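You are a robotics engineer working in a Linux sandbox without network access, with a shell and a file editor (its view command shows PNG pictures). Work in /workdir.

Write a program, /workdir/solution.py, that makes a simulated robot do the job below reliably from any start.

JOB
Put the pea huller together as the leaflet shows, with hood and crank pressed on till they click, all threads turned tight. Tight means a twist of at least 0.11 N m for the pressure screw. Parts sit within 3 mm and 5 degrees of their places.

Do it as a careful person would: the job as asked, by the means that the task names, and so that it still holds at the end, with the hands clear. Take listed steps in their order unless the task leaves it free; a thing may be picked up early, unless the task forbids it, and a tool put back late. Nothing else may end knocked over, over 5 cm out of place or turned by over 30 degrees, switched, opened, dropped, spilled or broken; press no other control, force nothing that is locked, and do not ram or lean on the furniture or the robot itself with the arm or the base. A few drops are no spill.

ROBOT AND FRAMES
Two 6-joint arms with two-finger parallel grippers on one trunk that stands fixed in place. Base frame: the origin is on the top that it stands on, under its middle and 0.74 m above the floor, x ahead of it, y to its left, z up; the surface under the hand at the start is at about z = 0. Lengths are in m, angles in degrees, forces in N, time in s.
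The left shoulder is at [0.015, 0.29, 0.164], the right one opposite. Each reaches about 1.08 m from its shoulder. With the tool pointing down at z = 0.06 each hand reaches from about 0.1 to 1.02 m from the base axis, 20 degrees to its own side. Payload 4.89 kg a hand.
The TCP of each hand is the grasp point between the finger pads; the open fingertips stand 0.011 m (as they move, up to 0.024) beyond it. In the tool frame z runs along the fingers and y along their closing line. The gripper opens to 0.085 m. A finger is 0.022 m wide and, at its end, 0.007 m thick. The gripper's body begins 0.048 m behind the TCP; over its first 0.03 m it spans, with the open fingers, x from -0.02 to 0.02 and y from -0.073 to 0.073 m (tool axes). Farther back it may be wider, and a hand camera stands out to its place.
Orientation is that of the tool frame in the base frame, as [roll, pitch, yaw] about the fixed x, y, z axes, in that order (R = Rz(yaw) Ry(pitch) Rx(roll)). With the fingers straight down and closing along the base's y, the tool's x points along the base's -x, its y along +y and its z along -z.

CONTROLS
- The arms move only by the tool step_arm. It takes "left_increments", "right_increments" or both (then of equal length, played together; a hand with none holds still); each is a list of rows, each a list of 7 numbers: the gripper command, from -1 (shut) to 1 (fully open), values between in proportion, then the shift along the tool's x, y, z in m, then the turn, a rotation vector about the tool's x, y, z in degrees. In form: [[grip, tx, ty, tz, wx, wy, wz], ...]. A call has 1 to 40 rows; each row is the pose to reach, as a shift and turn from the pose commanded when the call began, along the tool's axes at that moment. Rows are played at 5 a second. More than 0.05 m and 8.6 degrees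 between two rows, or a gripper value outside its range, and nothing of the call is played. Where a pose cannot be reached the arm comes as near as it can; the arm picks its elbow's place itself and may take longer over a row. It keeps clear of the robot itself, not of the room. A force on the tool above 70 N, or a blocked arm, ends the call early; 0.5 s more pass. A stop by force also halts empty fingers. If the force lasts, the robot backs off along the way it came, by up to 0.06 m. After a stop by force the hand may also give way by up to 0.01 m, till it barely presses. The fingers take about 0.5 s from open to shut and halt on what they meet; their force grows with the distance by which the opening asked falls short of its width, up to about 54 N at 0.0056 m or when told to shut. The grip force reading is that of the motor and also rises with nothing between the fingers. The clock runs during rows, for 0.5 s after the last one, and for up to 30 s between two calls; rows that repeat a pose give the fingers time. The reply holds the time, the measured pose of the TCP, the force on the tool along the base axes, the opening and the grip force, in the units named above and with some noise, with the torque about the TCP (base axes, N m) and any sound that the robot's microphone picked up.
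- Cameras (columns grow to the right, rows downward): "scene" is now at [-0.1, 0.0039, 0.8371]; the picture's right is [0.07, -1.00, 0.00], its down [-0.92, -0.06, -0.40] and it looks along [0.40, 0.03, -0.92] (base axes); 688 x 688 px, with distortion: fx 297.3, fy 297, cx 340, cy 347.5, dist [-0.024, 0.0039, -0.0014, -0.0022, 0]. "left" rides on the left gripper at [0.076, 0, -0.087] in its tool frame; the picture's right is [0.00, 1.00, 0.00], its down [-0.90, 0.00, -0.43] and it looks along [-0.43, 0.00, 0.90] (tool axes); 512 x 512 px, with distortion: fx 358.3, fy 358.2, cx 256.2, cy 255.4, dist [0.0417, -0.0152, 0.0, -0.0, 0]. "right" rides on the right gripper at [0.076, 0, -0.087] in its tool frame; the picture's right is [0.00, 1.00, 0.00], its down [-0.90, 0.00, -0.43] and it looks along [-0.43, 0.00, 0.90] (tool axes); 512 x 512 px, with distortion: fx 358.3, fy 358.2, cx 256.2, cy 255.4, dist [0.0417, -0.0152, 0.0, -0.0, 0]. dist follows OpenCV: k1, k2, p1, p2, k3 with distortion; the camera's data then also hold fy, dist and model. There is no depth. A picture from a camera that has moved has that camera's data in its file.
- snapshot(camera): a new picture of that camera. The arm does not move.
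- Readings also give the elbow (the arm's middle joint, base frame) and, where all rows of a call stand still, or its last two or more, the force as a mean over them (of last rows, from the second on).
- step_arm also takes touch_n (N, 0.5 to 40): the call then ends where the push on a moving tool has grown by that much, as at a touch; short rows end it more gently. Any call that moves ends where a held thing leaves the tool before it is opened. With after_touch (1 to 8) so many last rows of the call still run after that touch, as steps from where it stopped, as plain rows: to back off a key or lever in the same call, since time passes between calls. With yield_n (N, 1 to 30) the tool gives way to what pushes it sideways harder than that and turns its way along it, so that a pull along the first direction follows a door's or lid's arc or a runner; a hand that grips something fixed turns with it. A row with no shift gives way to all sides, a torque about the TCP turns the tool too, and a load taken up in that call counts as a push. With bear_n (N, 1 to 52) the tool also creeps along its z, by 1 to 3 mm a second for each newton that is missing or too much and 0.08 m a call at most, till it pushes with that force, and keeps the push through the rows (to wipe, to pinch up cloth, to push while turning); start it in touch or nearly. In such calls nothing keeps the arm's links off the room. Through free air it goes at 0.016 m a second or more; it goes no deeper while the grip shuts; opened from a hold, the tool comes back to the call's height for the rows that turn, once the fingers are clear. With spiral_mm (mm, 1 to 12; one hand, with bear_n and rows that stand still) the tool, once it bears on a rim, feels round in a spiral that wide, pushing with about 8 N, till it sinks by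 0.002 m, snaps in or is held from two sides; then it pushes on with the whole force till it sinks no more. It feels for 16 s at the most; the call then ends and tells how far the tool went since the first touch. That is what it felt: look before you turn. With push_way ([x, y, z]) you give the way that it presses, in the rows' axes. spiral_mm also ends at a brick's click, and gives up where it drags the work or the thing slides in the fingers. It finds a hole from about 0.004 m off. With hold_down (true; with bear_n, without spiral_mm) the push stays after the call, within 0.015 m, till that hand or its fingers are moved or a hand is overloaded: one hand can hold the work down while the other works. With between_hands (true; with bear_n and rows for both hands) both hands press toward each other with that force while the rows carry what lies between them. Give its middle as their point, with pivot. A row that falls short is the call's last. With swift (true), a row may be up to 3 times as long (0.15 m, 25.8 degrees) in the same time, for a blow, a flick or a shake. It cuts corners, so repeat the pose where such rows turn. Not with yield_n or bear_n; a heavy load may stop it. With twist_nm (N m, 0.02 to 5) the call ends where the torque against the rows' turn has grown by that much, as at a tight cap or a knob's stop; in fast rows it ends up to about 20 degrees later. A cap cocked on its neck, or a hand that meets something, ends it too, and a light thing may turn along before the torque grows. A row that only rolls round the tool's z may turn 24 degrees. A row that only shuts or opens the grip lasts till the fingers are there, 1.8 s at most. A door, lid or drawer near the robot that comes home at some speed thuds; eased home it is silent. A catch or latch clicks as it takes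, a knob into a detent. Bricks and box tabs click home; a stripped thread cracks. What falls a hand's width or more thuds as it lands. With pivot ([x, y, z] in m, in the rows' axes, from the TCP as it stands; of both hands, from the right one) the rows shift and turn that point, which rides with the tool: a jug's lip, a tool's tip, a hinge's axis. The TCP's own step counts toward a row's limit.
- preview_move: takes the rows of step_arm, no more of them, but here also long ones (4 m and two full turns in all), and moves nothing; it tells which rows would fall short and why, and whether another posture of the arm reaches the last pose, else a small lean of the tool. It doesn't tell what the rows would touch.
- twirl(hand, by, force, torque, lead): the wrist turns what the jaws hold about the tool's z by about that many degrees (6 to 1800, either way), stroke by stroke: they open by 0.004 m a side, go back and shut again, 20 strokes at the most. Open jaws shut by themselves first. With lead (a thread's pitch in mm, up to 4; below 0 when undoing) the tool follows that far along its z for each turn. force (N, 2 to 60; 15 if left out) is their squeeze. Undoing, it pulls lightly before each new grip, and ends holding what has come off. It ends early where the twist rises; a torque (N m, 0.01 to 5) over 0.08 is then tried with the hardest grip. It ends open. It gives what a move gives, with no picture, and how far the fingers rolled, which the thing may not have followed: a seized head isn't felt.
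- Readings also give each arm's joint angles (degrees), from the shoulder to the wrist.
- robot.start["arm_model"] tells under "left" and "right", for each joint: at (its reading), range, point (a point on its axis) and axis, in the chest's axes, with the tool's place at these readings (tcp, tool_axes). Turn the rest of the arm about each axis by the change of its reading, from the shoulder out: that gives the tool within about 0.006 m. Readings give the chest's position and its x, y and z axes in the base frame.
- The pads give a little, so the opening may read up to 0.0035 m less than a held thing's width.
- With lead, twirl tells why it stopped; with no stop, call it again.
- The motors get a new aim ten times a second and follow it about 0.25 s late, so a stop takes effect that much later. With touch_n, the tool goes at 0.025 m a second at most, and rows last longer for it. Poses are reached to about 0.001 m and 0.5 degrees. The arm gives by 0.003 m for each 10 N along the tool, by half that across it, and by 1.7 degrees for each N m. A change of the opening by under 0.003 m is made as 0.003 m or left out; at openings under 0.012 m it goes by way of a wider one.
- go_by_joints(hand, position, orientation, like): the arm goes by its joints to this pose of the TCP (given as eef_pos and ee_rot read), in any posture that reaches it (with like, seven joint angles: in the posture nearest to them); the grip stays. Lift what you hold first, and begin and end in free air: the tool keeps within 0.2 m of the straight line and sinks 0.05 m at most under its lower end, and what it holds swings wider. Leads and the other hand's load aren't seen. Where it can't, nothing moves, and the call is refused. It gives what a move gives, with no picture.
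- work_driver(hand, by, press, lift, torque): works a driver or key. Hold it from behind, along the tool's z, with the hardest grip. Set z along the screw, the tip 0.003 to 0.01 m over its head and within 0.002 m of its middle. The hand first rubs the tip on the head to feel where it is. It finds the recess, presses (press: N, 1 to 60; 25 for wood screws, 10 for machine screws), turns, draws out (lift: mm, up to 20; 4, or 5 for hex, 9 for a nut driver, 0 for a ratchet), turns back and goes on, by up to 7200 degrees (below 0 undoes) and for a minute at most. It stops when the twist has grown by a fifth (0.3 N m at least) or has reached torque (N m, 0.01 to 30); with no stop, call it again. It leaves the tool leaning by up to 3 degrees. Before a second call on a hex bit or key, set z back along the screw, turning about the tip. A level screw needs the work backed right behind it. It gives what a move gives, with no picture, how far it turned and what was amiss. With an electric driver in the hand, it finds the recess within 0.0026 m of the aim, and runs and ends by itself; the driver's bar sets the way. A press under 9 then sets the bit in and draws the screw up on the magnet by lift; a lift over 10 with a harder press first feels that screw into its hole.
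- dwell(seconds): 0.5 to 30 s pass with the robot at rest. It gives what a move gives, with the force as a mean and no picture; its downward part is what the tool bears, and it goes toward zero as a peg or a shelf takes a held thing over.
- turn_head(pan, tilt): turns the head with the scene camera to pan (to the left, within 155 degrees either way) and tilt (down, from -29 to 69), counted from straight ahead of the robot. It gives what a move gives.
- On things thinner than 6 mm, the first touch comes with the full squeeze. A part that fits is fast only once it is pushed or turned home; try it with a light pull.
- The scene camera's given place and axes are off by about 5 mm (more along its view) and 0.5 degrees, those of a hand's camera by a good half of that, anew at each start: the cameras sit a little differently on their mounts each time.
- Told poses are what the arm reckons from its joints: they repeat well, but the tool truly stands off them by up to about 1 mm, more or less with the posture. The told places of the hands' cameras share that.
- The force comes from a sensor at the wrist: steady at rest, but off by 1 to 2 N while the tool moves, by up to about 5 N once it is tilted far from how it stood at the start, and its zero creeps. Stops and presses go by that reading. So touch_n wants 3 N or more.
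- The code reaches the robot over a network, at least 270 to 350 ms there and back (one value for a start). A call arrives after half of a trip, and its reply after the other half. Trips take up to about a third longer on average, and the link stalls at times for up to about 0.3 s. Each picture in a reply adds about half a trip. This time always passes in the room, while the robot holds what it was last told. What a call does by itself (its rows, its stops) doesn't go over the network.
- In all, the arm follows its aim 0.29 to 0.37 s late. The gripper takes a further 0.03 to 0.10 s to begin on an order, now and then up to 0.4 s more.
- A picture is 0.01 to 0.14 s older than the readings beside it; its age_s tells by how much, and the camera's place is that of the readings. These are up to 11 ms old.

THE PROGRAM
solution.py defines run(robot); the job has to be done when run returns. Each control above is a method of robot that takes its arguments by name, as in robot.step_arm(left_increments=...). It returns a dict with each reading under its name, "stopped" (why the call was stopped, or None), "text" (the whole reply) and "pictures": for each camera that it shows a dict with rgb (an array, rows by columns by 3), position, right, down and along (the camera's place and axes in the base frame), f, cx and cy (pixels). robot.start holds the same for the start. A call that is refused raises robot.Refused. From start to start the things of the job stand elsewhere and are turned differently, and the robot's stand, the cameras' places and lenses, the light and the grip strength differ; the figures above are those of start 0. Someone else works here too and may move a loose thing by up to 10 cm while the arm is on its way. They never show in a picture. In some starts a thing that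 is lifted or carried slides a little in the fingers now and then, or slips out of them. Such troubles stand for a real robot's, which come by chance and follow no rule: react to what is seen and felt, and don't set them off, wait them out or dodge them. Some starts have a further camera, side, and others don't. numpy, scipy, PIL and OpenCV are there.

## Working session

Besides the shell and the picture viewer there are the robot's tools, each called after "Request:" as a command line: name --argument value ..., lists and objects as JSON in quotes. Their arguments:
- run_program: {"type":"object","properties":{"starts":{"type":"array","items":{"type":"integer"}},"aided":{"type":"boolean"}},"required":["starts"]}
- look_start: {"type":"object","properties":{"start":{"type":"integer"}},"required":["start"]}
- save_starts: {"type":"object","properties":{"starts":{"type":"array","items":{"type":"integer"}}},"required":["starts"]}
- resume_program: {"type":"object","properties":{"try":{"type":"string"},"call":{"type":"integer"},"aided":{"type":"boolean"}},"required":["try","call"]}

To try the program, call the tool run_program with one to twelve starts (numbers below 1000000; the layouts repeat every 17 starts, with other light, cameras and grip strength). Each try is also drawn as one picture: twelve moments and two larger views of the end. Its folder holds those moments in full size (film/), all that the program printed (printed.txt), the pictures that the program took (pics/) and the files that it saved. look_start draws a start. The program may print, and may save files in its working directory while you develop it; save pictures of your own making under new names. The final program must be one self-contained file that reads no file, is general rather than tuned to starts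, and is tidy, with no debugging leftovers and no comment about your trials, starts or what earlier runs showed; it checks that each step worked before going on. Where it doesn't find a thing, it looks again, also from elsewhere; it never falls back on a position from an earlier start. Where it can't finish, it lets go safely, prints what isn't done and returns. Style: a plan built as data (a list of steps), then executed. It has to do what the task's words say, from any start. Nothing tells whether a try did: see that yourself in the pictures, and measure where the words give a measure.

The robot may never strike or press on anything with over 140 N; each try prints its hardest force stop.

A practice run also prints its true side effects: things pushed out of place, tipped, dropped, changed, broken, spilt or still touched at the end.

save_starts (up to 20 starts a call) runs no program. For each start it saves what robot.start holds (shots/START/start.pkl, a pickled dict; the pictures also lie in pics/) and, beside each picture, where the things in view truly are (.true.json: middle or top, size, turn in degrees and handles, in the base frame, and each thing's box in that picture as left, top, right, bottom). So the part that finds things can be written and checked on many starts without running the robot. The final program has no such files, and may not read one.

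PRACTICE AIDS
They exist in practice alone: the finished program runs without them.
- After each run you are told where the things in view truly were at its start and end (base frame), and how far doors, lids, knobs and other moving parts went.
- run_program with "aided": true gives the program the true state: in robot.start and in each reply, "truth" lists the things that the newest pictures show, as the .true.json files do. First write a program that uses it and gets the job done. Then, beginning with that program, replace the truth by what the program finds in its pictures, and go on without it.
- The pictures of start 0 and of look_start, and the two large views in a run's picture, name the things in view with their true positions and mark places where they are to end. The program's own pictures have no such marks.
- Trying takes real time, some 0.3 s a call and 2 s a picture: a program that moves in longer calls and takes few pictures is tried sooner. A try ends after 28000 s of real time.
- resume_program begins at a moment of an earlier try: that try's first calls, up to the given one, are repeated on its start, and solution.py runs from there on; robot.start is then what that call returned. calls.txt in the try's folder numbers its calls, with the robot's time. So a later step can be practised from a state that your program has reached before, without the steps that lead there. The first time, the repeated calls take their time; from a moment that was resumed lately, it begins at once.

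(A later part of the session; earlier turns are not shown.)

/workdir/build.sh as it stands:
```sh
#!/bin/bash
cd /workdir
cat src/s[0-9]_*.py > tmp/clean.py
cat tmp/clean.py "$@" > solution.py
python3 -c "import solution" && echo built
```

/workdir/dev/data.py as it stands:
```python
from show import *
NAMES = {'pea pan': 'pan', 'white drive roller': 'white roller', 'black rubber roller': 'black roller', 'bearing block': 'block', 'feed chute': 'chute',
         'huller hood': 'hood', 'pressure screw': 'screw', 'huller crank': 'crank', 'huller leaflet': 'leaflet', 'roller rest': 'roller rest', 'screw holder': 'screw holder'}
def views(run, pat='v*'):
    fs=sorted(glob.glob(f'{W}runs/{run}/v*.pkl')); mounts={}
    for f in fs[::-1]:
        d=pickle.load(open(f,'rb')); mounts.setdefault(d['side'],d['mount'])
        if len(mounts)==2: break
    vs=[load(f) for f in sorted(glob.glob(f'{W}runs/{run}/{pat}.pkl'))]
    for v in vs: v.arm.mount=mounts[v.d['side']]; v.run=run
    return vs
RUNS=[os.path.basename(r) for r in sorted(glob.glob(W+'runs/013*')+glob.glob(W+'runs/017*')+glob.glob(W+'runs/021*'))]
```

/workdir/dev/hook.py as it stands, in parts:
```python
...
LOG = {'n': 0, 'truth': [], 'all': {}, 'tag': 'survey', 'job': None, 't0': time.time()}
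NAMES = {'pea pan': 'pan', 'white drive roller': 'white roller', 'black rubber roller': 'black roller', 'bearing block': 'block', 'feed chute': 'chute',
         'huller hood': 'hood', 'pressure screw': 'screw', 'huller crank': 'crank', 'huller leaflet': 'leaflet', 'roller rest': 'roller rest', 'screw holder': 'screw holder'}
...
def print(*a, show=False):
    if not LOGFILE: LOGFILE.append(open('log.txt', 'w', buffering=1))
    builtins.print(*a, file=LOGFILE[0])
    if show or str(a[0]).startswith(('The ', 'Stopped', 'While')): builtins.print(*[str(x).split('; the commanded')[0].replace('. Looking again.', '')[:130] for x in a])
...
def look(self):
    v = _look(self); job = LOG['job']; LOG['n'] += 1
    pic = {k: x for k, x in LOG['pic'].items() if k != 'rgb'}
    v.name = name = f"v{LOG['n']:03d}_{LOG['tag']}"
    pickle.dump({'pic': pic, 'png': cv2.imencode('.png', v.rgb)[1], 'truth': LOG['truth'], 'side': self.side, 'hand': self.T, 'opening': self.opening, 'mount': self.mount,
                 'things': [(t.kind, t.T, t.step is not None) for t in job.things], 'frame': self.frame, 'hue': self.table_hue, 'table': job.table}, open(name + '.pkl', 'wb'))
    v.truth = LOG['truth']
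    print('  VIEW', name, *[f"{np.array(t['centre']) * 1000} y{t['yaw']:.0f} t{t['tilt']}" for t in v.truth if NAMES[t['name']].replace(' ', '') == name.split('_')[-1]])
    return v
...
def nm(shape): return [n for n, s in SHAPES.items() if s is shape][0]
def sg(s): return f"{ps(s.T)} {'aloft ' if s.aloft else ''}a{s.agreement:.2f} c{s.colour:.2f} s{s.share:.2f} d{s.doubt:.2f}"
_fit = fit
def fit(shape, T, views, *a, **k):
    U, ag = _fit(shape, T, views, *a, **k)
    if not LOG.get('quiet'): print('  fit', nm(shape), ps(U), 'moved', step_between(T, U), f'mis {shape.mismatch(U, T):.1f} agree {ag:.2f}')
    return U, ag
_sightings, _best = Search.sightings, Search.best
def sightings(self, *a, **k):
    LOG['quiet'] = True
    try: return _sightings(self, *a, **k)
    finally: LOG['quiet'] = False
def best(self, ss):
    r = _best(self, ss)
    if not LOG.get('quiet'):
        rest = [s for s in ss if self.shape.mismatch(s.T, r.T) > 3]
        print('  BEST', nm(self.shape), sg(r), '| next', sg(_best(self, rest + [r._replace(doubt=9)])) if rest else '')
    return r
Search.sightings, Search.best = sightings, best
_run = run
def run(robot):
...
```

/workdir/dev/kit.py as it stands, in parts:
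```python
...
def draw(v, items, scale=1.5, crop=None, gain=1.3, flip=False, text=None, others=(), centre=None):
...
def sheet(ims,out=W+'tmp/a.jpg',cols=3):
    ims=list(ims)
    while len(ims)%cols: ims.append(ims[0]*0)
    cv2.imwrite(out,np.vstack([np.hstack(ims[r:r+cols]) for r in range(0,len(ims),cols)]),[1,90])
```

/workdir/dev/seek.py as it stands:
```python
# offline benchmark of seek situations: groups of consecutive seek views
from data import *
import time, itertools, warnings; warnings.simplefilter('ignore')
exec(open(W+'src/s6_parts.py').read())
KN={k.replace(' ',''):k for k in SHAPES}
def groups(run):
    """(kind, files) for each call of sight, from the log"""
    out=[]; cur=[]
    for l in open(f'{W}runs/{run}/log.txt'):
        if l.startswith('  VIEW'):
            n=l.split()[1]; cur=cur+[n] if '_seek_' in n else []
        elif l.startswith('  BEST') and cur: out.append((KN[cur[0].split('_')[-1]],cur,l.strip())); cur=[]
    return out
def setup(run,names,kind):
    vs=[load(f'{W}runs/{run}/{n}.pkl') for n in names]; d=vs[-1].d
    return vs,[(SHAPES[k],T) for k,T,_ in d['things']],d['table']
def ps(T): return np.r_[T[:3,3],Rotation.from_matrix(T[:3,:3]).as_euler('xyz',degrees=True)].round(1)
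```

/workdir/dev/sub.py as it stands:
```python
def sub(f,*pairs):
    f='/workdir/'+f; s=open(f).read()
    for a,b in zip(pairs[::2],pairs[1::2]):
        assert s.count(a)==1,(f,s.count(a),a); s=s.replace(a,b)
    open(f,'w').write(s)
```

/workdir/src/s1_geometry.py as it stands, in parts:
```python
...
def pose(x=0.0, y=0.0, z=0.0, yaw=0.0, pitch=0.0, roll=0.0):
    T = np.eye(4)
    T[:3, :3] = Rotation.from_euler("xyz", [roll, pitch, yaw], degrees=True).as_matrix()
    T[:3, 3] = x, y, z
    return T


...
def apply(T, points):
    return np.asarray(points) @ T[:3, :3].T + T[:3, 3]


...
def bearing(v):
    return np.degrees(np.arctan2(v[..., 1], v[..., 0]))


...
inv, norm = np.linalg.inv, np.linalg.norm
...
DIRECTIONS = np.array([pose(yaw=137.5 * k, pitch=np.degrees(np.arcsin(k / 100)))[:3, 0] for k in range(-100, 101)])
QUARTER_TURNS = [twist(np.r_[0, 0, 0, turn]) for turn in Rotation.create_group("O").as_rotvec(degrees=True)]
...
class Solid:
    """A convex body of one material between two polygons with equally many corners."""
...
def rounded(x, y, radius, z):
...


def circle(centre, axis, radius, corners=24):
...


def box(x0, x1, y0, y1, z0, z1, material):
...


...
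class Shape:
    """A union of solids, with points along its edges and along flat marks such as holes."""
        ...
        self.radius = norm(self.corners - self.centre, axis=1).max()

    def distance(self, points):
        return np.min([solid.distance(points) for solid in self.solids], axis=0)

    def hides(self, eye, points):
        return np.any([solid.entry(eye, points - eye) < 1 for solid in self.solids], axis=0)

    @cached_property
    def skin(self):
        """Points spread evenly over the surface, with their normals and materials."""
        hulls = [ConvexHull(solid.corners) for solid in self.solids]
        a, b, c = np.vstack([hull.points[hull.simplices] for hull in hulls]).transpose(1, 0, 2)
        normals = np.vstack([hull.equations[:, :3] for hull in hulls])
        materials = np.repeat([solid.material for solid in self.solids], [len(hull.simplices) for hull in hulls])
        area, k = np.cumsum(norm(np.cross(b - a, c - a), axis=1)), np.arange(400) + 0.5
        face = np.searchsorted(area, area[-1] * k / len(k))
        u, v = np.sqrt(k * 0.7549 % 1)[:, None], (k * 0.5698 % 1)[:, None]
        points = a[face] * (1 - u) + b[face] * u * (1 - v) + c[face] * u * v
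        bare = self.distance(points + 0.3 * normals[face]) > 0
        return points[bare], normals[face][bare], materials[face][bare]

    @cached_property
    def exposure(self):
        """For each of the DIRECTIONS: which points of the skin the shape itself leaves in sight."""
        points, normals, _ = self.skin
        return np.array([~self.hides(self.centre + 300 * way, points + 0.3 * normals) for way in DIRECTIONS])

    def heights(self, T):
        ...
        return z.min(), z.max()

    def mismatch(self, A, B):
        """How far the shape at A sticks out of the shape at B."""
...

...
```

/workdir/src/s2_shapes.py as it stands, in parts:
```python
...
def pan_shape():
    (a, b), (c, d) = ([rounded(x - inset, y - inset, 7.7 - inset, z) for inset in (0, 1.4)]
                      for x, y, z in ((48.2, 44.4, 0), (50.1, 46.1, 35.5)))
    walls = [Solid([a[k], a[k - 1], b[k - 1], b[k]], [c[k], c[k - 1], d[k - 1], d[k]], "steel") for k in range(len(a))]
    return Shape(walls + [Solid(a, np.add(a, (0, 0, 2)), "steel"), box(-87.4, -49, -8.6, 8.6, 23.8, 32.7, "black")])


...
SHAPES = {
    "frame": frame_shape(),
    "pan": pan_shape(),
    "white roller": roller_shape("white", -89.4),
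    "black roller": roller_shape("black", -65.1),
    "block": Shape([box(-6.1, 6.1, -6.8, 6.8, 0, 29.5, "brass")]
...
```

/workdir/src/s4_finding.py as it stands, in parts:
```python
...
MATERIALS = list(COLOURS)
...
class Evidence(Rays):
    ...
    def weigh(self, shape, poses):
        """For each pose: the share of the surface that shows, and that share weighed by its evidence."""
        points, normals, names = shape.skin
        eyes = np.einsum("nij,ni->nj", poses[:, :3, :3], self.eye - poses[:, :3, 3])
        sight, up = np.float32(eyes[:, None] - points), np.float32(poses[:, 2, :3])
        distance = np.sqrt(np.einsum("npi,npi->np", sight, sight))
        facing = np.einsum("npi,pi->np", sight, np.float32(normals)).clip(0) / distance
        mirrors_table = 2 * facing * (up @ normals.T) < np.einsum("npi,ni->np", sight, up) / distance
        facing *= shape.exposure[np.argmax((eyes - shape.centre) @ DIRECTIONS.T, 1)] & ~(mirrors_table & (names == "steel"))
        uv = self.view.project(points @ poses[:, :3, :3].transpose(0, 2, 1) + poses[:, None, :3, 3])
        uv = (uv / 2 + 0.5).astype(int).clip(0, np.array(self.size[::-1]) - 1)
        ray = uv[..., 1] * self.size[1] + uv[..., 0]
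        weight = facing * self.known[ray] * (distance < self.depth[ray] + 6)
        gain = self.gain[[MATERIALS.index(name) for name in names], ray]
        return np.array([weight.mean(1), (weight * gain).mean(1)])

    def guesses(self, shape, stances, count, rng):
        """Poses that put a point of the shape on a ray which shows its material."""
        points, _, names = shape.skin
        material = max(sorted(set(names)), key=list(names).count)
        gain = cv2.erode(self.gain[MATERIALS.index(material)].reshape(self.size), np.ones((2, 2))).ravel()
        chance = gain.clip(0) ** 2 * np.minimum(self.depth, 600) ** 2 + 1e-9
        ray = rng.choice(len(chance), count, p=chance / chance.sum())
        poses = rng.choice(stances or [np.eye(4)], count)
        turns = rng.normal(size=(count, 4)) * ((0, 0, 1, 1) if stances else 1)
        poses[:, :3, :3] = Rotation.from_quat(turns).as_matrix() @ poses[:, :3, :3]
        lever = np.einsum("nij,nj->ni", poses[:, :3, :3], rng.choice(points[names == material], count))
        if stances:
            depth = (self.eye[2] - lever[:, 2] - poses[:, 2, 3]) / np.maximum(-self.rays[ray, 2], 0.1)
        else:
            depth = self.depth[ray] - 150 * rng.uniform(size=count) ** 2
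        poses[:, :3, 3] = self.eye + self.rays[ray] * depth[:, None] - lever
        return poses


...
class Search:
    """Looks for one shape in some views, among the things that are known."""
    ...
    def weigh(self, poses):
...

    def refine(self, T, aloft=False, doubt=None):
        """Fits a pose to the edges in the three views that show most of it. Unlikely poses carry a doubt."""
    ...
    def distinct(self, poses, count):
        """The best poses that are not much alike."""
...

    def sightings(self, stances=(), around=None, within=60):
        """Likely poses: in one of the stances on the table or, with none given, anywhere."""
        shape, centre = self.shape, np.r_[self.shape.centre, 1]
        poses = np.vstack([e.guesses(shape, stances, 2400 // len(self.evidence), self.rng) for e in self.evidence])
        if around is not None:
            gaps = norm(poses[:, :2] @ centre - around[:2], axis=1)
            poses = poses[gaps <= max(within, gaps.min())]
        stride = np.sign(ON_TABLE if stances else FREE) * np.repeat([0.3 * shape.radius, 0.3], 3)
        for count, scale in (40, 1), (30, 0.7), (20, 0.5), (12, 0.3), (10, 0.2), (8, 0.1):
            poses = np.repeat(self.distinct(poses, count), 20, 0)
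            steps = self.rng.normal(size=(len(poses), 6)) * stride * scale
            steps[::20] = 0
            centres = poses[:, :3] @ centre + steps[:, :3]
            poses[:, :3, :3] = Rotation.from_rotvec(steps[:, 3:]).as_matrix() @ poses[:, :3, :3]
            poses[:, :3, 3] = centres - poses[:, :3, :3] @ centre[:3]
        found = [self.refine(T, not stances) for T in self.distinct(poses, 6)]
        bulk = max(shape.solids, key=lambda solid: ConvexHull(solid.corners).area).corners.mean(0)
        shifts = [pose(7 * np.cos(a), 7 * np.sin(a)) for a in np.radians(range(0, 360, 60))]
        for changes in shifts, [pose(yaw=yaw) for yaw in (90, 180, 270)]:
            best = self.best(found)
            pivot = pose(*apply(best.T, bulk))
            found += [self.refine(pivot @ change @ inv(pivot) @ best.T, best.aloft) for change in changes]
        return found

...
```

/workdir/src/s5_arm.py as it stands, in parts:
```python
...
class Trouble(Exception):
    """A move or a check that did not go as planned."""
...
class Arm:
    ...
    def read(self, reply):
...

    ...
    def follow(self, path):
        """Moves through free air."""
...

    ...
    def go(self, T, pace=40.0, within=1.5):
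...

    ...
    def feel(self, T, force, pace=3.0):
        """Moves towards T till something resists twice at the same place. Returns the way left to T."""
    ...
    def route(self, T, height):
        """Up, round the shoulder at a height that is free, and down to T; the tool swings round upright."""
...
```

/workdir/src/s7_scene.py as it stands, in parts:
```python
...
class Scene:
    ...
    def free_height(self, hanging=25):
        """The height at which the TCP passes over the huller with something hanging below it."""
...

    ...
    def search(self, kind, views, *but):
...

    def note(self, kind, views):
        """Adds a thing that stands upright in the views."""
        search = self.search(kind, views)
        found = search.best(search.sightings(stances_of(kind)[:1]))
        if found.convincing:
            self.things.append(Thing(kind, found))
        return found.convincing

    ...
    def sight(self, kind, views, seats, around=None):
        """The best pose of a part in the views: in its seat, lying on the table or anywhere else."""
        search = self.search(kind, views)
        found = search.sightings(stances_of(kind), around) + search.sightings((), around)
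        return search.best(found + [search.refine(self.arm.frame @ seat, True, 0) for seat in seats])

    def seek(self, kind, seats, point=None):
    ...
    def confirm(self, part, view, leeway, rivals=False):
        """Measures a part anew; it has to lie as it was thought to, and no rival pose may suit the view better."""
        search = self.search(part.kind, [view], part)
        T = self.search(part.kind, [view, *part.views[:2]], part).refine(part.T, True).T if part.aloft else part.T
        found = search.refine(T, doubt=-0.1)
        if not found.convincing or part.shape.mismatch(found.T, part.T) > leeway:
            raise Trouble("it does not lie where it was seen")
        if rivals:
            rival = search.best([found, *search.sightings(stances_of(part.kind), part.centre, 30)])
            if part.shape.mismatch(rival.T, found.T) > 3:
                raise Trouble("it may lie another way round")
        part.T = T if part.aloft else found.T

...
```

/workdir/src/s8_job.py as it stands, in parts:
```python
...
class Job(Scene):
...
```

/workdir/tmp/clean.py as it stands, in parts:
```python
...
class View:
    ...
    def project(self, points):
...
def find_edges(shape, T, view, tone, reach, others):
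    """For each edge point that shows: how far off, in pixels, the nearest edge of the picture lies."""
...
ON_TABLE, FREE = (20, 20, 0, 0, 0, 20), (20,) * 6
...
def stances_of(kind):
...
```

```bash
cd /workdir/dev && python3 - <<'E'
from sub import sub
s=open('/workdir/src/s4_finding.py').read()
a=s.index('    def sightings(self'); 
s=s[:a]+'''    def roughly(self, stances, around, within):
        """Poses that suit the colours: in one of the stances or, with none given, anywhere."""
        shape, centre = self.shape, np.r_[self.shape.centre, 1]
        poses = np.vstack([e.guesses(shape, stances, 2400 // len(self.evidence), self.rng) for e in self.evidence])
        if around is not None:
            gaps = norm(poses[:, :2] @ centre - around[:2], axis=1)
            poses = poses[gaps <= max(within, gaps.min())]
        stride = np.sign(ON_TABLE if stances else FREE) * np.repeat([0.3 * shape.radius, 0.3], 3)
        for count, scale in (40, 1), (30, 0.7), (20, 0.5), (12, 0.3), (10, 0.2), (8, 0.1):
            poses = np.repeat(self.distinct(poses, count), 20, 0)
            steps = self.rng.normal(size=(len(poses), 6)) * stride * scale
            steps[::20] = 0
            centres = poses[:, :3] @ centre + steps[:, :3]
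            poses[:, :3, :3] = Rotation.from_rotvec(steps[:, 3:]).as_matrix() @ poses[:, :3, :3]
            poses[:, :3, 3] = centres - poses[:, :3, :3] @ centre[:3]
        return [(T, not stances) for T in self.distinct(poses, 6)]

    def variants(self, sighting, stances, aloft):
        """Poses that are easily mistaken for a sighting: a little shifted, or turned another way about its bulk."""
        T, bulk = sighting.T, self.shape.bulk
        poses = [(pose(7 * np.cos(a), 7 * np.sin(a)) @ T, sighting.aloft) for a in np.radians(range(0, 360, 60))]
        heading = bearing(T[:2, np.argmin(np.abs(T[2, :3]))])
        for stance, yaw in product(stances, range(0, 360, 90)):
            poses.append((pose(*apply(T, bulk)[:2], 0, heading + yaw) @ pose(*-apply(stance, bulk)[:2]) @ stance, False))
        poses += [(T @ pose(*bulk) @ turn @ pose(*-bulk), True) for turn in QUARTER_TURNS if aloft]
        shares = self.weigh(np.array([T for T, _ in poses]))[1]
        return [variant for variant, share in zip(poses, shares) if share > 0.6 * shares.max()]

    def find(self, stances, aloft=False, around=None, within=60, known=()):
        """The likeliest pose in one of the stances or, with `aloft`, in any; `known` sightings compete too."""
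        poses = self.roughly(stances, around, within) + (self.roughly((), around, within) if aloft else [])
        found = [*known, *(self.refine(*guess) for guess in poses)]
        best = self.best(found)
        for _ in range(3):
            found += [self.refine(*variant) for variant in self.variants(best, stances, aloft)]
            last, best = best, self.best(found)
            if self.shape.mismatch(best.T, last.T) < 2:
                break
        return best

    def best(self, sightings):
        most = max(1e-6, *(s.share for s in sightings))
        return max(sightings, key=lambda s: s.agreement + s.share / most - s.doubt)
'''
s=s.replace('''        material = max(sorted(set(names)), key=list(names).count)
        gain = cv2.erode(self.gain[MATERIALS.index(material)]''','''        gain = cv2.erode(self.gain[MATERIALS.index(shape.material)]''').replace("points[names == material]","points[names == shape.material]")
open('/workdir/src/s4_finding.py','w').write(s)
sub('src/s1_geometry.py', '''    @cached_property
    def exposure''', '''    @cached_property
    def material(self):
        """The material that covers most of it."""
        return Counter(self.skin[2]).most_common(1)[0][0]

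    @cached_property
    def bulk(self):
        """The middle of what is made of that material."""
        corners = np.vstack([solid.corners for solid in self.solids if solid.material == self.material])
        return (corners.min(0) + corners.max(0)) / 2

    @cached_property
    def exposure''')
sub('src/s7_scene.py', '''        search = self.search(kind, views)
        found = search.best(search.sightings(stances_of(kind)[:1]))
''', '''        found = self.search(kind, views).find(stances_of(kind)[:1])
''', '''        found = search.sightings(stances_of(kind), around) + search.sightings((), around)
        return search.best(found + [search.refine(self.arm.frame @ seat, True, 0) for seat in seats])
''', '''        seated = [search.refine(self.arm.frame @ seat, True, 0) for seat in seats]
        return search.find(stances_of(kind), True, around, known=seated)
''', "search.best([found, *search.sightings(stances_of(part.kind), part.centre, 30)])", "search.find(stances_of(part.kind), False, part.centre, 30, [found])")
sub('dev/hook.py', "_sightings, _best = Search.sightings, Search.best\n", "_find, _best = Search.find, Search.best\n",
'''def sightings(self, *a, **k):
    LOG['quiet'] = True
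    try: return _sightings(self, *a, **k)
    finally: LOG['quiet'] = False
def best(self, ss):
    r = _best(self, ss)
    if not LOG.get('quiet'):
        rest = [s for s in ss if self.shape.mismatch(s.T, r.T) > 3]
        print('  BEST', nm(self.shape), sg(r), '| next', sg(_best(self, rest + [r._replace(doubt=9)])) if rest else '')
    return r
Search.sightings, Search.best = sightings, best
''', '''def find(self, *a, **k):
    LOG['quiet'] = True
    try: r = _find(self, *a, **k)
    finally: LOG['quiet'] = False
    rest = [s for s in self.all if self.shape.mismatch(s.T, r.T) > 3]
    print('  BEST', nm(self.shape), sg(r), '| next', sg(_best(self, rest + [r._replace(doubt=9)])) if rest else '')
    return r
def best(self, ss): self.all = ss; return _best(self, ss)
Search.find, Search.best = find, best
''')
E
cat > s1.py <<'E'
from seek import *
_b=Search.best
def b(s,ss): s.all=ss; return _b(s,ss)
Search.best=b
def sg(s): return f"{ps(s.T)} {'aloft ' if s.aloft else ''}a{s.agreement:.2f} c{s.colour:.2f} s{s.share:.2f} d{s.doubt:.2f}"
run=sys.argv[1]
for k,n,l in groups(run):
    if len(n)>3: continue
    vs,bodies,table=setup(run,n,k); t0=time.time(); S=Search(SHAPES[k],vs,bodies,table); r=S.find(stances_of(k),True)
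    rest=[s for s in S.all if S.shape.mismatch(s.T,r.T)>8]
    print(n[0][:4],len(n),sg(r),'|',sg(_b(S,rest+[r._replace(doubt=9)])),len(S.all),f'{time.time()-t0:.0f}s',flush=True)
E
export OMP_NUM_THREADS=1 OPENBLAS_NUM_THREADS=1; python3 s1.py 023_start0 > ../tmp/o0 & python3 s1.py 023_start9 > ../tmp/o9; wait; cat ../tmp/o0 ../tmp/o9
```

```text
v025 2 [336.4 134.4  36.8 179.5  -0.8   4.1] aloft a0.80 c0.79 s0.26 d0.10 | [336.2 134.3   0.   -0.   -0.    4.2] a0.82 c0.75 s0.21 d0.00 49 6s
v027 3 [336.6 134.1  35.5 180.    0.    4.3] a0.73 c0.81 s0.40 d0.00 | [ 336.6  134.2   35.5 -180.    -0.  -175.9] a0.69 c0.75 s0.38 d0.00 34 7s
v032 2 [338.2 133.7  35.5 180.   -0.    4. ] a0.79 c0.80 s0.26 d0.00 | [ 338.2  133.5   35.5 -180.    -0.  -175.9] a0.74 c0.73 s0.24 d0.00 52 6s
v034 3 [336.7 134.2  35.5 180.   -0.    4.2] a0.71 c0.81 s0.40 d0.00 | [ 336.7  134.2   35.5 -180.    -0.  -175.8] a0.68 c0.74 s0.37 d0.00 34 7s
v042 2 [275.8 188.   50.1 150.3  90.    0. ] a0.80 c0.76 s0.13 d0.00 | [274.9 185.9  52.2 -87.9   0.2 119.6] aloft a0.72 c0.45 s0.09 d0.10 25 4s
v044 3 [275.4 188.   50.1 150.   90.    0. ] a0.76 c0.65 s0.16 d0.00 | [276.6 185.9  52.7 -89.6  -0.5 120.2] aloft a0.67 c0.49 s0.13 d0.10 25 5s
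v053 3 [276.5 188.5  50.1 149.5  90.    0. ] a0.75 c0.67 s0.17 d0.00 | [279.3 185.   46.1  90.    0.  -59.1] a0.53 c0.43 s0.12 d0.00 25 5s
v056 3 [276.5 188.2  50.1 149.8  90.    0. ] a0.71 c0.71 s0.18 d0.00 | [279.1 184.9  46.1  90.   -0.  -59.4] a0.53 c0.47 s0.13 d0.00 25 6s
v069 3 [275.4 188.1  50.1 149.9  90.    0. ] a0.76 c0.62 s0.15 d0.00 | [275.2 188.3  52.8 -89.6   0.2 120.3] aloft a0.64 c0.48 s0.12 d0.10 25 5s
v024 2 [ 246.2  365.4   45.4 -178.6   12.6 -138.1] aloft a0.79 c0.66 s0.18 d0.10 | [ 245.9  366.2   35.5 -180.    -0.    43.2] a0.40 c0.53 s0.13 d0.00 40 5s
v026 3 [ 250.4  365.3   44.1  176.9    9.8 -137.2] aloft a0.72 c0.72 s0.39 d0.10 | [ 250.4  365.4   44.  -177.2   -9.3   42.8] aloft a0.69 c0.64 s0.35 d0.10 32 6s
v029 2 [ 248.7  363.6   44.7  177.2   13.2 -138.4] aloft a0.80 c0.65 s0.22 d0.10 | [ 250.9  366.6   43.8  176.9    8.3 -136.2] aloft a0.74 c0.65 s0.22 d0.10 44 6s
v031 3 [ 248.3  366.9   45.  -177.6    9.5 -136.6] aloft a0.73 c0.73 s0.39 d0.10 | [248.4 367.1  44.8 177.8  -8.5  43.5] aloft a0.67 c0.63 s0.33 d0.10 72 12s
v034 3 [ 248.5  366.9   44.7 -177.7    9.2 -136.8] aloft a0.74 c0.73 s0.39 d0.10 | [248.6 367.   44.6 177.8  -8.5  43.4] aloft a0.66 c0.64 s0.34 d0.10 72 13s
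v043 3 [ 250.2  367.3   45.3 -177.9    9.2 -137. ] aloft a0.73 c0.77 s0.38 d0.10 | [250.2 367.3  45.2 177.9  -9.1  43. ] aloft a0.67 c0.71 s0.34 d0.10 78 14s
v046 3 [ 248.   366.6   46.3 -177.3   11.  -137.2] aloft a0.73 c0.70 s0.35 d0.10 | [ 250.   367.3    0.    -0.     0.  -137.6] a0.47 c0.66 s0.33 d0.00 73 12s
v049 2 [ 248.8  366.9   46.2 -177.1    9.2 -136.3] aloft a0.82 c0.70 s0.25 d0.10 | [249.  367.   46.  177.3  -8.5  43.3] aloft a0.76 c0.63 s0.22 d0.10 49 6s
v051 3 [ 248.5  366.8   44.9 -177.6    9.2 -136.4] aloft a0.76 c0.72 s0.38 d0.10 | [248.6 367.   44.6 177.6  -8.3  43.7] aloft a0.69 c0.64 s0.33 d0.10 50 9s
v056 2 [ 255.5  370.6    6.9   -0.6   11.2 -137.3] aloft a0.72 c0.75 s0.25 d0.10 | [ 250.6  366.5   -0.    -0.     0.  -137. ] a0.50 c0.87 s0.25 d0.00 53 6s
v058 3 [ 252.   365.8   43.9  177.5    8.7 -136.8] aloft a0.69 c0.77 s0.39 d0.10 | [ 247.9  365.    44.5 -178.3   13.1 -137.5] aloft a0.65 c0.76 s0.37 d0.10 78 13s
v061 2 [ 248.3  366.8   46.1 -176.9    9.4 -136.3] aloft a0.82 c0.70 s0.25 d0.10 | [248.6 367.1  45.8 177.4  -8.4  42.8] aloft a0.77 c0.63 s0.22 d0.10 50 6s
v063 3 [ 248.5  367.1   44.9 -177.7    9.1 -136.6] aloft a0.80 c0.73 s0.39 d0.10 | [248.5 367.2  44.8 177.7  -8.7  43.4] aloft a0.72 c0.63 s0.33 d0.10 48 9s
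v066 3 [ 248.7  366.8   44.8 -178.     9.  -136.7] aloft a0.76 c0.72 s0.38 d0.10 | [248.7 366.9  44.6 177.9  -8.2  43.6] aloft a0.68 c0.62 s0.33 d0.10 51 9s
v075 3 [ 250.3  366.9   45.5 -177.8    9.2 -137. ] aloft a0.73 c0.81 s0.40 d0.10 | [250.4 366.9  45.5 177.7  -9.1  42.8] aloft a0.67 c0.75 s0.36 d0.10 75 13s
v078 3 [ 248.5  364.5   44.2  178.3   11.3 -137.7] aloft a0.68 c0.73 s0.37 d0.10 | [ 250.1  367.1   -0.    -0.     0.  -137.5] a0.47 c0.67 s0.34 d0.00 30 6s
v086 2 [ 345.3 -389.7   34.9 -178.     0.   149.9] aloft a0.86 c0.79 s0.27 d0.10 | [ 345.5 -389.8   34.8  177.9    0.4  -30.3] aloft a0.77 c0.71 s0.24 d0.10 33 4s
v088 3 [ 345.8 -389.9   34.9 -178.1   -0.6  149.7] aloft a0.78 c0.79 s0.40 d0.10 | [ 345.9 -390.    34.8  178.1    1.2  -30.3] aloft a0.74 c0.72 s0.35 d0.10 28 6s
v105 2 [ 300.8 -357.    35.5  180.    -0.   -89.6] a0.74 c0.82 s0.27 d0.00 | [ 302.4 -357.1   -0.    -0.     0.   -90.1] a0.82 c0.81 s0.23 d0.00 30 4s
v107 3 [ 302.  -357.2   -0.     0.     0.   -89.9] a0.78 c0.81 s0.38 d0.00 | [ 302.6 -357.2   35.5 -180.    -0.   -90.9] a0.65 c0.83 s0.41 d0.00 34 7s
```

```bash
cd /workdir/dev && cat > tmp1.py <<'E'
from seek import *
sh=SHAPES['pan']; ims=[]
def edgesdraw(v,T,scale=2.6):
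    e=find_edges(sh,T,v,v.tone,2,()); img=draw(v,[(sh,T,(255,0,255))][:0],scale,gain=1.1)
    uv=v.project(e.points)
    for p,o,c in zip((uv+.5)*scale-.5,e.offset,e.contrast): cv2.circle(img,(int(p[0]*8),int(p[1]*8)),7,(0,255,0) if abs(o)<1.2 and c>0.04 else (0,0,255),-1,cv2.LINE_AA,3)
    c=(uv.min(0)+uv.max(0))/2*scale
    return np.ascontiguousarray(cv2.getRectSubPix(img,(520,480),(float(int(c[0]))+.5,float(int(c[1]))+.5))[::-1,::-1])
for run,names,T in (('023_start0',['v027_seek_pan','v028_seek_pan','v029_seek_pan'],pose(336.5,134.3,0,4.2)),('023_start9',['v088_seek_pan','v089_seek_pan','v090_seek_pan'],pose(345,-390,35.5,150,0,180))):
    vs,bodies,table=setup(run,names,'pan'); T,a=fit(sh,T,vs); print(ps(T),a)
    ims+=[edgesdraw(v,T) for v in vs]
sheet(ims)
E
python3 tmp1.py
```

```text
[336.9 134.6  -0.   -0.   -0.    4.3] 0.778818044467369
[ 345.3 -389.9   35.5 -180.    -0.   149.4] 0.607308812356414
```

View /workdir/tmp/a.jpg

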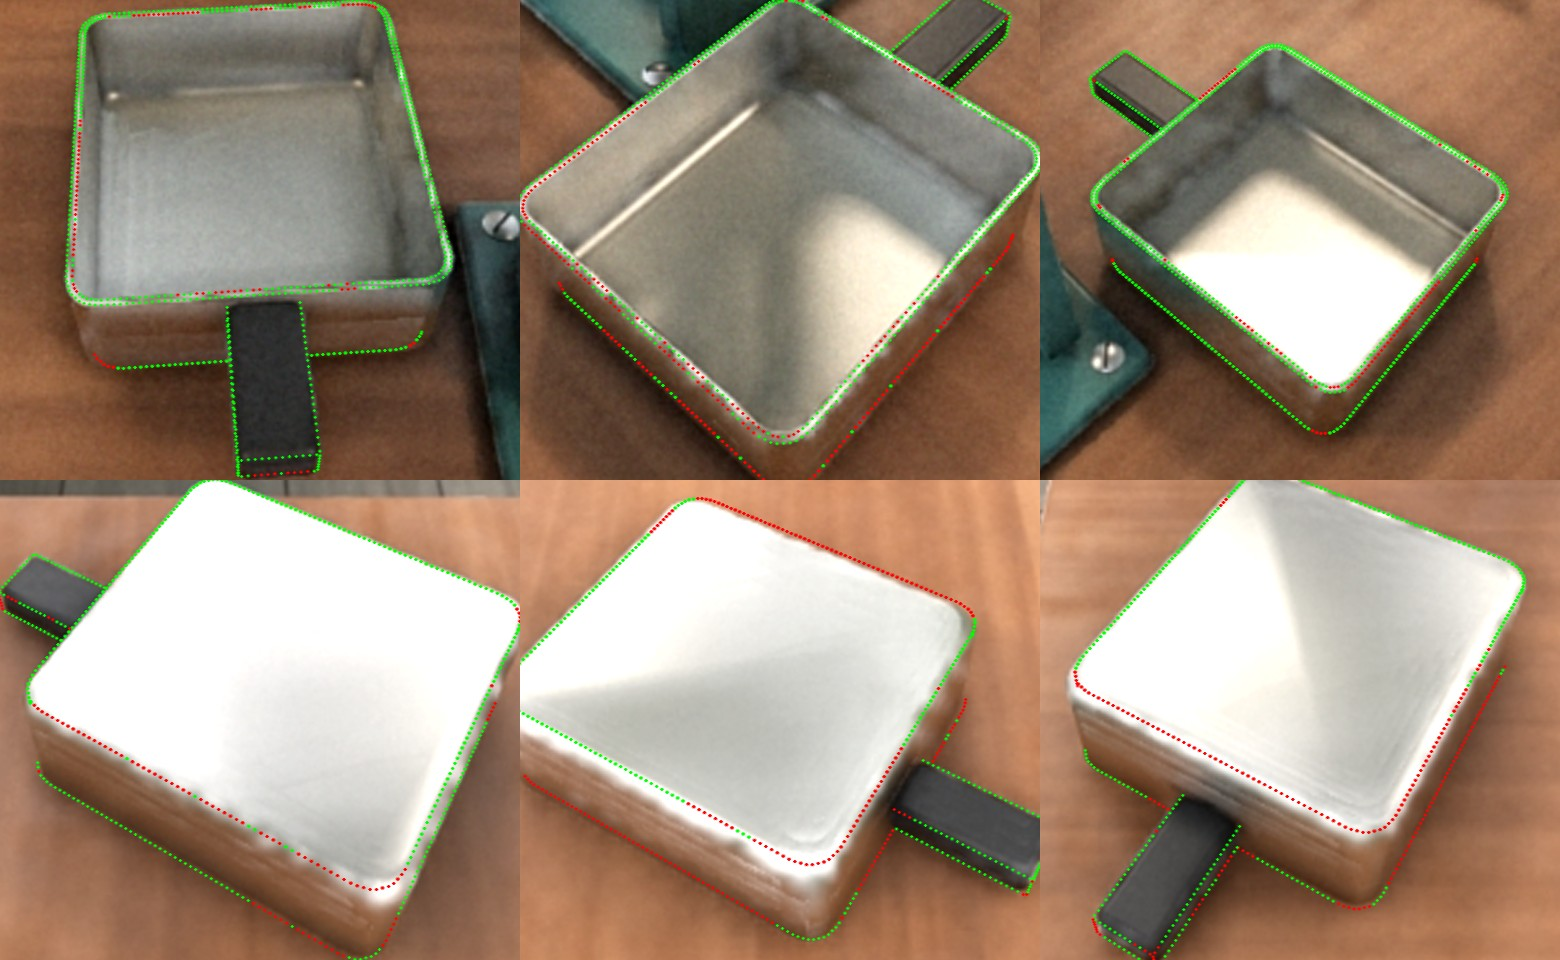

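```bash
cd /workdir/dev && python3 - <<'E'
from sub import sub
sub('src/s4_finding.py', '''        facing *= shape.exposure[np.argmax((eyes - shape.centre) @ DIRECTIONS.T, 1)] & ~(mirrors_table & (names == "steel"))
''', '''        facing *= shape.exposure[np.argmax((eyes - shape.centre) @ DIRECTIONS.T, 1)]
''', '''        weight = facing * self.known[ray] * (distance < self.depth[ray] + 6)
        gain = self.gain[[MATERIALS.index(name) for name in names], ray]
''', '''        gain = self.gain[[MATERIALS.index(name) for name in names], ray]
        excused = mirrors_table & (names == "steel") & (gain < 0.2)
        weight = facing * (self.known[ray] & (distance < self.depth[ray] + 6) & ~excused)
''')
sub('src/s2_shapes.py', "((48.2, 44.4, 0), (50.1, 46.1, 35.5))", "((48.4, 44.6, 3), (50.1, 46.1, 35.5))",
'''    return Shape(walls + [Solid(a, np.add(a, (0, 0, 2)), "steel"), box(-87.4, -49, -8.6, 8.6, 23.8, 32.7, "black")])''',
'''    floor, handle = Solid(rounded(43.9, 40.1, 3.2, 0), a, "steel"), box(-87.4, -49, -8.6, 8.6, 23.8, 32.7, "black")
    return Shape([*walls, floor, handle])''')
E
python3 tmp1.py; export OMP_NUM_THREADS=1 OPENBLAS_NUM_THREADS=1; python3 s1.py 023_start0 > ../tmp/o0 & python3 s1.py 023_start9 > ../tmp/o9; wait; cat ../tmp/o0 ../tmp/o9
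```

```text
[336.4 134.5   0.   -0.   -0.    4.2] 0.7746753157612751
[ 345.1 -390.5   35.5 -180.    -0.   149.9] 0.576275808685617
v025 2 [336.  134.2   0.   -0.   -0.    4.1] a0.82 c0.80 s0.35 d0.00 | [ 336.   134.2    0.     0.     0.  -175.8] a0.75 c0.68 s0.29 d0.00 34 5s
v027 3 [336.3 134.4   0.   -0.   -0.    4.2] a0.79 c0.81 s0.54 d0.00 | [ 336.3  134.4    0.     0.     0.  -175.7] a0.71 c0.69 s0.48 d0.00 34 7s
v032 2 [336.2 134.5   0.   -0.   -0.    4.2] a0.76 c0.82 s0.34 d0.00 | [ 336.3  134.5    0.     0.     0.  -175.7] a0.68 c0.66 s0.30 d0.00 34 5s
v034 3 [336.4 134.5   0.   -0.   -0.    4.1] a0.77 c0.80 s0.53 d0.00 | [ 336.4  134.5    0.     0.     0.  -175.7] a0.69 c0.67 s0.47 d0.00 34 7s
v042 2 [276.1 188.   50.1 150.4  90.    0. ] a0.73 c0.73 s0.18 d0.00 | [276.4 186.2  46.1  90.   -0.  -61.3] a0.51 c0.47 s0.13 d0.00 25 3s
v044 3 [275.6 188.3  50.1 150.   90.    0. ] a0.69 c0.66 s0.22 d0.00 | [275.3 188.8  46.1 -90.   -0.  120.4] a0.55 c0.46 s0.15 d0.00 25 5s
v053 3 [276.7 188.7  50.1 149.6  90.    0. ] a0.70 c0.67 s0.22 d0.00 | [276.8 188.5  46.1  90.   -0.  -59.2] a0.48 c0.49 s0.16 d0.00 25 5s
v056 3 [276.6 188.5  50.1 149.7  90.    0. ] a0.66 c0.71 s0.24 d0.00 | [ 279.5  194.2   50.4 -160.4   85.2   52.8] aloft a0.48 c0.75 s0.22 d0.10 25 5s
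v069 3 [275.7 188.2  50.1 150.   90.    0. ] a0.71 c0.64 s0.21 d0.00 | [274.5 190.2  46.1 -90.   -0.  120.5] a0.54 c0.44 s0.14 d0.00 25 5s
v024 2 [268.2 386.1   0.    0.   -0.  -48.5] a0.44 c0.61 s0.21 d0.00 | [268.2 386.1   0.   -0.   -0.  131.3] a0.41 c0.56 s0.19 d0.00 67 8s
v026 3 [ 250.   365.1   46.3  177.9    9.3 -137. ] aloft a0.72 c0.71 s0.40 d0.10 | [ 250.   367.3    0.     0.     0.  -137.2] a0.35 c0.69 s0.51 d0.00 55 10s
v029 2 [ 250.2  365.4   47.1  178.1    8.9 -136.8] aloft a0.78 c0.70 s0.25 d0.10 | [ 254.1  369.9    7.6   -0.3   10.2 -137.2] aloft a0.58 c0.59 s0.26 d0.10 76 9s
v031 3 [ 248.3  366.8   47.7 -176.8    8.3 -136.6] aloft a0.73 c0.72 s0.39 d0.10 | [ 249.9  367.6    0.    -0.     0.  -137.1] a0.36 c0.70 s0.51 d0.00 73 13s
v034 3 [ 250.   364.8   46.8  177.9    8.8 -136.9] aloft a0.70 c0.72 s0.40 d0.10 | [ 250.   367.4   -0.     0.     0.  -137.3] a0.34 c0.70 s0.51 d0.00 49 9s
v043 3 [ 250.4  367.1    0.    -0.    -0.  -137.5] a0.40 c0.74 s0.53 d0.00 | [ 257.6  373.2    0.    -0.    -0.  -137.2] a0.32 c0.68 s0.50 d0.00 34 7s
v046 3 [ 249.9  367.3    0.    -0.     0.  -137.6] a0.41 c0.67 s0.50 d0.00 | [ 253.4  370.2    8.6   -0.6   11.1 -137.5] aloft a0.52 c0.65 s0.46 d0.10 34 7s
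v049 2 [ 252.6  369.9    6.6   -0.6    8.8 -137.2] aloft a0.65 c0.63 s0.31 d0.10 | [ 250.2  366.6    0.     0.     0.  -137.1] a0.52 c0.64 s0.30 d0.00 56 7s
v051 3 [ 250.   364.8   46.9  178.1    8.7 -136.6] aloft a0.72 c0.71 s0.39 d0.10 | [ 249.7  367.1   -0.     0.     0.  -136.9] a0.35 c0.69 s0.50 d0.00 67 12s
v056 2 [ 255.3  370.9    7.    -0.6   11.2 -137.5] aloft a0.61 c0.78 s0.37 d0.10 | [ 250.6  364.7   45.2  177.8   11.3 -137.7] aloft a0.71 c0.86 s0.32 d0.10 56 7s
v058 3 [ 251.5  367.8    0.    -0.    -0.  -137.3] a0.40 c0.75 s0.54 d0.00 | [ 254.4  369.6    6.1    0.4    5.9 -137.1] aloft a0.41 c0.75 s0.51 d0.10 32 6s
v061 2 [ 252.8  369.     6.6    0.5    8.6 -137.2] aloft a0.66 c0.64 s0.31 d0.10 | [ 249.5  366.3    0.     0.    -0.  -136.9] a0.54 c0.64 s0.30 d0.00 56 7s
v063 3 [ 248.2  367.    47.4 -177.1    8.3 -136.7] aloft a0.75 c0.72 s0.40 d0.10 | [ 248.6  367.9   -0.    -0.     0.  -138. ] a0.34 c0.69 s0.50 d0.00 74 12s
v066 3 [ 248.4  366.8   47.3 -177.4    8.2 -136.7] aloft a0.76 c0.72 s0.39 d0.10 | [ 248.7  367.9   -0.    -0.     0.  -138.2] a0.33 c0.70 s0.51 d0.00 70 12s
v075 3 [ 250.9  366.7   -0.    -0.     0.  -137.4] a0.41 c0.77 s0.56 d0.00 | [ 254.8  369.8    7.5   -0.2    9.7 -137.1] aloft a0.48 c0.76 s0.52 d0.10 34 6s
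v078 3 [ 250.   367.2   -0.    -0.     0.  -137.5] a0.41 c0.68 s0.50 d0.00 | [ 253.7  370.5    8.    -0.7    9.9 -137.3] aloft a0.51 c0.67 s0.48 d0.10 34 7s
v086 2 [ 345.7 -389.6   37.6 -178.3   -1.3  149.6] aloft a0.82 c0.81 s0.29 d0.10 | [ 344.4 -390.8   -1.8    0.3   -0.8  149.4] aloft a0.55 c0.68 s0.31 d0.10 56 6s
v088 3 [ 346.1 -390.    37.5 -178.7   -1.5  149.5] aloft a0.78 c0.78 s0.40 d0.10 | [ 344.4 -390.4   -2.3   -0.2   -0.1  150.1] aloft a0.50 c0.71 s0.48 d0.10 56 9s
v105 2 [ 302.4 -357.3   -0.    -0.    -0.   -90.1] a0.77 c0.80 s0.35 d0.00 | [ 302.3 -357.2   -0.     0.     0.    90. ] a0.69 c0.69 s0.31 d0.00 34 4s
v107 3 [ 302.  -357.1   -0.    -0.     0.   -89.9] a0.78 c0.82 s0.60 d0.00 | [ 302.  -357.1    0.     0.    -0.    90.1] a0.70 c0.74 s0.51 d0.00 34 7s
```

```bash
cd /workdir/dev && python3 - <<'E'
from sub import sub
sub('src/s4_finding.py', '''        uv = self.view.project(points @ poses[:, :3, :3].transpose(0, 2, 1) + poses[:, None, :3, 3])
        uv = (uv / 2 + 0.5)''', '''        places = points @ poses[:, :3, :3].transpose(0, 2, 1) + poses[:, None, :3, 3]
        facing /= (1 - places[..., 2] / self.eye[2]).clip(0.5, 1) ** 2
        uv = (self.view.project(places) / 2 + 0.5)''')
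E
cat > tmp1.py <<'E'
from seek import *
def pan(h,ins,w):
    (a, b), (c, d) = ([rounded(x - inset, y - inset, 7.7 - inset, z) for inset in (0, 1.4)] for x, y, z in ((48.4+w, 44.6+w, h), (50.1, 46.1, 35.5)))
    walls = [Solid([a[k], a[k - 1], b[k - 1], b[k]], [c[k], c[k - 1], d[k - 1], d[k]], "steel") for k in range(len(a))]
    return Shape([*walls, Solid(rounded(48.4+w-ins, 44.6+w-ins, 7.7-ins, 0), a, "steel"), box(-87.4, -49, -8.6, 8.6, 23.8, 32.7, "black")])
S=[]
for run,ns,T in (('023_start0',[27,28,29,34,35,36],pose(336.5,134.3,0,4.2)),('023_start9',[86,87,88,89,90],pose(345,-390,35.5,150,0,180)),('023_start9',[107,108,109],pose(302,-357.1,0,-90)),('023_start0',[44,45,46,53,54,55],pose(275.6,188.3,50.1,150,90))):
    S.append((setup(run,[f'v{n:03d}_seek_pan' for n in ns],'pan')[0],T))
for h,ins,w in itertools.product((1,2,3),(2,4),(-.7,0,.7)):
    if h/ins>0.7: continue
    sh=pan(h,ins,w); print(h,ins,w,[round(fit(sh,T,vs)[1],2) for vs,T in S],[ps(fit(sh,T,vs,FREE)[0])[2:5] for vs,T in S[:3]])
E
python3 tmp1.py
```

```text
1 2 -0.7 [np.float64(0.75), np.float64(0.64), np.float64(0.78), np.float64(0.28)] [array([ 0.4,  0.3, -0.5]), array([  36.2, -177.7,   -0.6]), array([-0.1, -0. , -0.3])]
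1 2 0 [np.float64(0.75), np.float64(0.7), np.float64(0.77), np.float64(0.29)] [array([ 0.4, -0.6, -0.6]), array([  35.7, -178.1,   -0.4]), array([-0.2, -0.2, -0.3])]
1 2 0.7 [np.float64(0.84), np.float64(0.77), np.float64(0.79), np.float64(0.3)] [array([ 0.7, -0.2, -0.7]), array([  34.8, -179.6,    0.3]), array([-0.2, -0.1, -0.3])]
1 4 -0.7 [np.float64(0.75), np.float64(0.64), np.float64(0.78), np.float64(0.29)] [array([ 0.4,  0.3, -0.5]), array([  36.2, -177.7,   -0.6]), array([-0.1, -0. , -0.3])]
1 4 0 [np.float64(0.75), np.float64(0.7), np.float64(0.77), np.float64(0.29)] [array([ 0.4, -0.6, -0.6]), array([  35.7, -178.1,   -0.4]), array([-0.2, -0.2, -0.3])]
1 4 0.7 [np.float64(0.84), np.float64(0.77), np.float64(0.79), np.float64(0.3)] [array([ 0.7, -0.2, -0.7]), array([  34.8, -179.6,    0.3]), array([-0.2, -0.1, -0.3])]
2 4 -0.7 [np.float64(0.74), np.float64(0.54), np.float64(0.78), np.float64(0.29)] [array([ 0.7, -0.5, -0.6]), array([  37.1, -177.7,   -1.2]), array([-0.1, -0.2, -0.2])]
2 4 0 [np.float64(0.8), np.float64(0.67), np.float64(0.77), np.float64(0.3)] [array([ 0.5, -0.4, -0.7]), array([  36.6, -178.4,   -0.9]), array([-0.3, -0.2, -0.2])]
2 4 0.7 [np.float64(0.83), np.float64(0.82), np.float64(0.78), np.float64(0.3)] [array([ 0.3, -0.1, -0.6]), array([  35.5, -179.7,   -0. ]), array([-0.3,  0. , -0.2])]
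```

```bash
cd /workdir/dev && sed -i 's/pose(275.6,188.3,50.1,150,90)/pose(275.6,188.3,50.1,-150,90)/; s/itertools.product((1,2,3),(2,4),(-.7,0,.7))/itertools.product((2,3),(4.5,),(.7,1.1,1.5))/; s/round(fit(sh,T,vs)\[1\],2)/round(100*fit(sh,T,vs)[1])/' tmp1.py && python3 tmp1.py
```

```text
2 4.5 0.7 [83, 82, 78, 68] [array([ 0.3, -0.1, -0.6]), array([  35.5, -179.7,   -0. ]), array([-0.3,  0. , -0.2])]
2 4.5 1.1 [83, 87, 79, 70] [array([ 0.4, -0. , -0.6]), array([ 35.2, 179.8,   0.3]), array([-0.2,  0.2, -0.1])]
2 4.5 1.5 [84, 85, 79, 69] [array([ 0.4, -0.3, -0.5]), array([ 34.9, 179.6,   0.4]), array([-0.2,  0.2, -0. ])]
3 4.5 0.7 [82, 81, 77, 66] [array([ 0. , -0.1, -0.5]), array([  36.4, -179.7,   -0.5]), array([-0.3,  0.2, -0. ])]
3 4.5 1.1 [83, 89, 78, 66] [array([ 0. ,  0. , -0.5]), array([ 36. , 179.8,  -0.1]), array([-0.3,  0.4,  0.1])]
3 4.5 1.5 [80, 83, 78, 67] [array([ 0.2, -0.2, -0.4]), array([ 35.7, 179.7,   0.1]), array([-0.3,  0.4,  0.1])]
```

```bash
cd /workdir/dev && python3 - <<'E'
from sub import sub
sub('src/s2_shapes.py', "((48.4, 44.6, 3), (50.1, 46.1, 35.5))", "((49.5, 45.7, 2.3), (50.1, 46.1, 35.5))", "rounded(43.9, 40.1, 3.2, 0)", "rounded(45, 41.2, 3.2, 0)")
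sub('dev/hook.py', """for t in v.truth if NAMES[t['name']].replace(' ', '') == name.split('_')[-1]])""", """for t in v.truth if NAMES[t['name']].replace(' ', '') == name.split('_')[-1]])""")
E
cat > drop.py <<'E'


# ======== fault injection: the hand opens on the way
DROPPED, RNG = Counter(), []
DROP_KINDS, DROP_CHANCE, DROP_UPTO = None, 0.8, 0.7
_carry = Job.carry
def carry(self, part, held, way):
    if not RNG: RNG.append(np.random.default_rng(int(time.time() * 1000) % 100000 + int(abs(self.things[1].T[0, 3]) * 1000)))
    rng, arm, key = RNG[0], self.arm, sum(t.step is not None for t in self.things)
    DROPPED[key] += 1
    if DROPPED[key] > 1 or rng.uniform() > DROP_CHANCE or (DROP_KINDS and part.kind not in DROP_KINDS): return _carry(self, part, held, way)
    arm.feel(pose(z=25) @ arm.aim, 15, pace=8)
    hanging = max(T[2, 3] - part.shape.heights(T @ held)[0] for T in (arm.T, way[0] @ inv(held)))
    path = arm.route(way[0] @ inv(held), self.free_height(max(hanging, 30)))
    k = int(rng.integers(2, max(3, int(DROP_UPTO * len(path)))))
    arm.follow(path[:k])
    if arm.T[2, 3] > 150 and rng.uniform() < 0.5:
        arm.go(arm.aim @ pose(pitch=rng.uniform(-25, 25), roll=rng.uniform(-25, 25)), within=4); rest = [arm.aim] * 2
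    else: rest = path[k:k + 2]
    print('  DROP', part.kind, arm.T[:3, 3].round(), show=True)
    arm.asked_opening, arm.holding = arm.opening + 8, 0
    arm.follow(rest + rest[-1:])
    raise Trouble('dropped')
Job.carry = carry
_print = print
def print(*a, show=False):
    if ': dropped' not in str(a[0]): _print(*a, show=show)
E
cd .. && ./build.sh dev/hook.py dev/drop.py
```

```text
built
```

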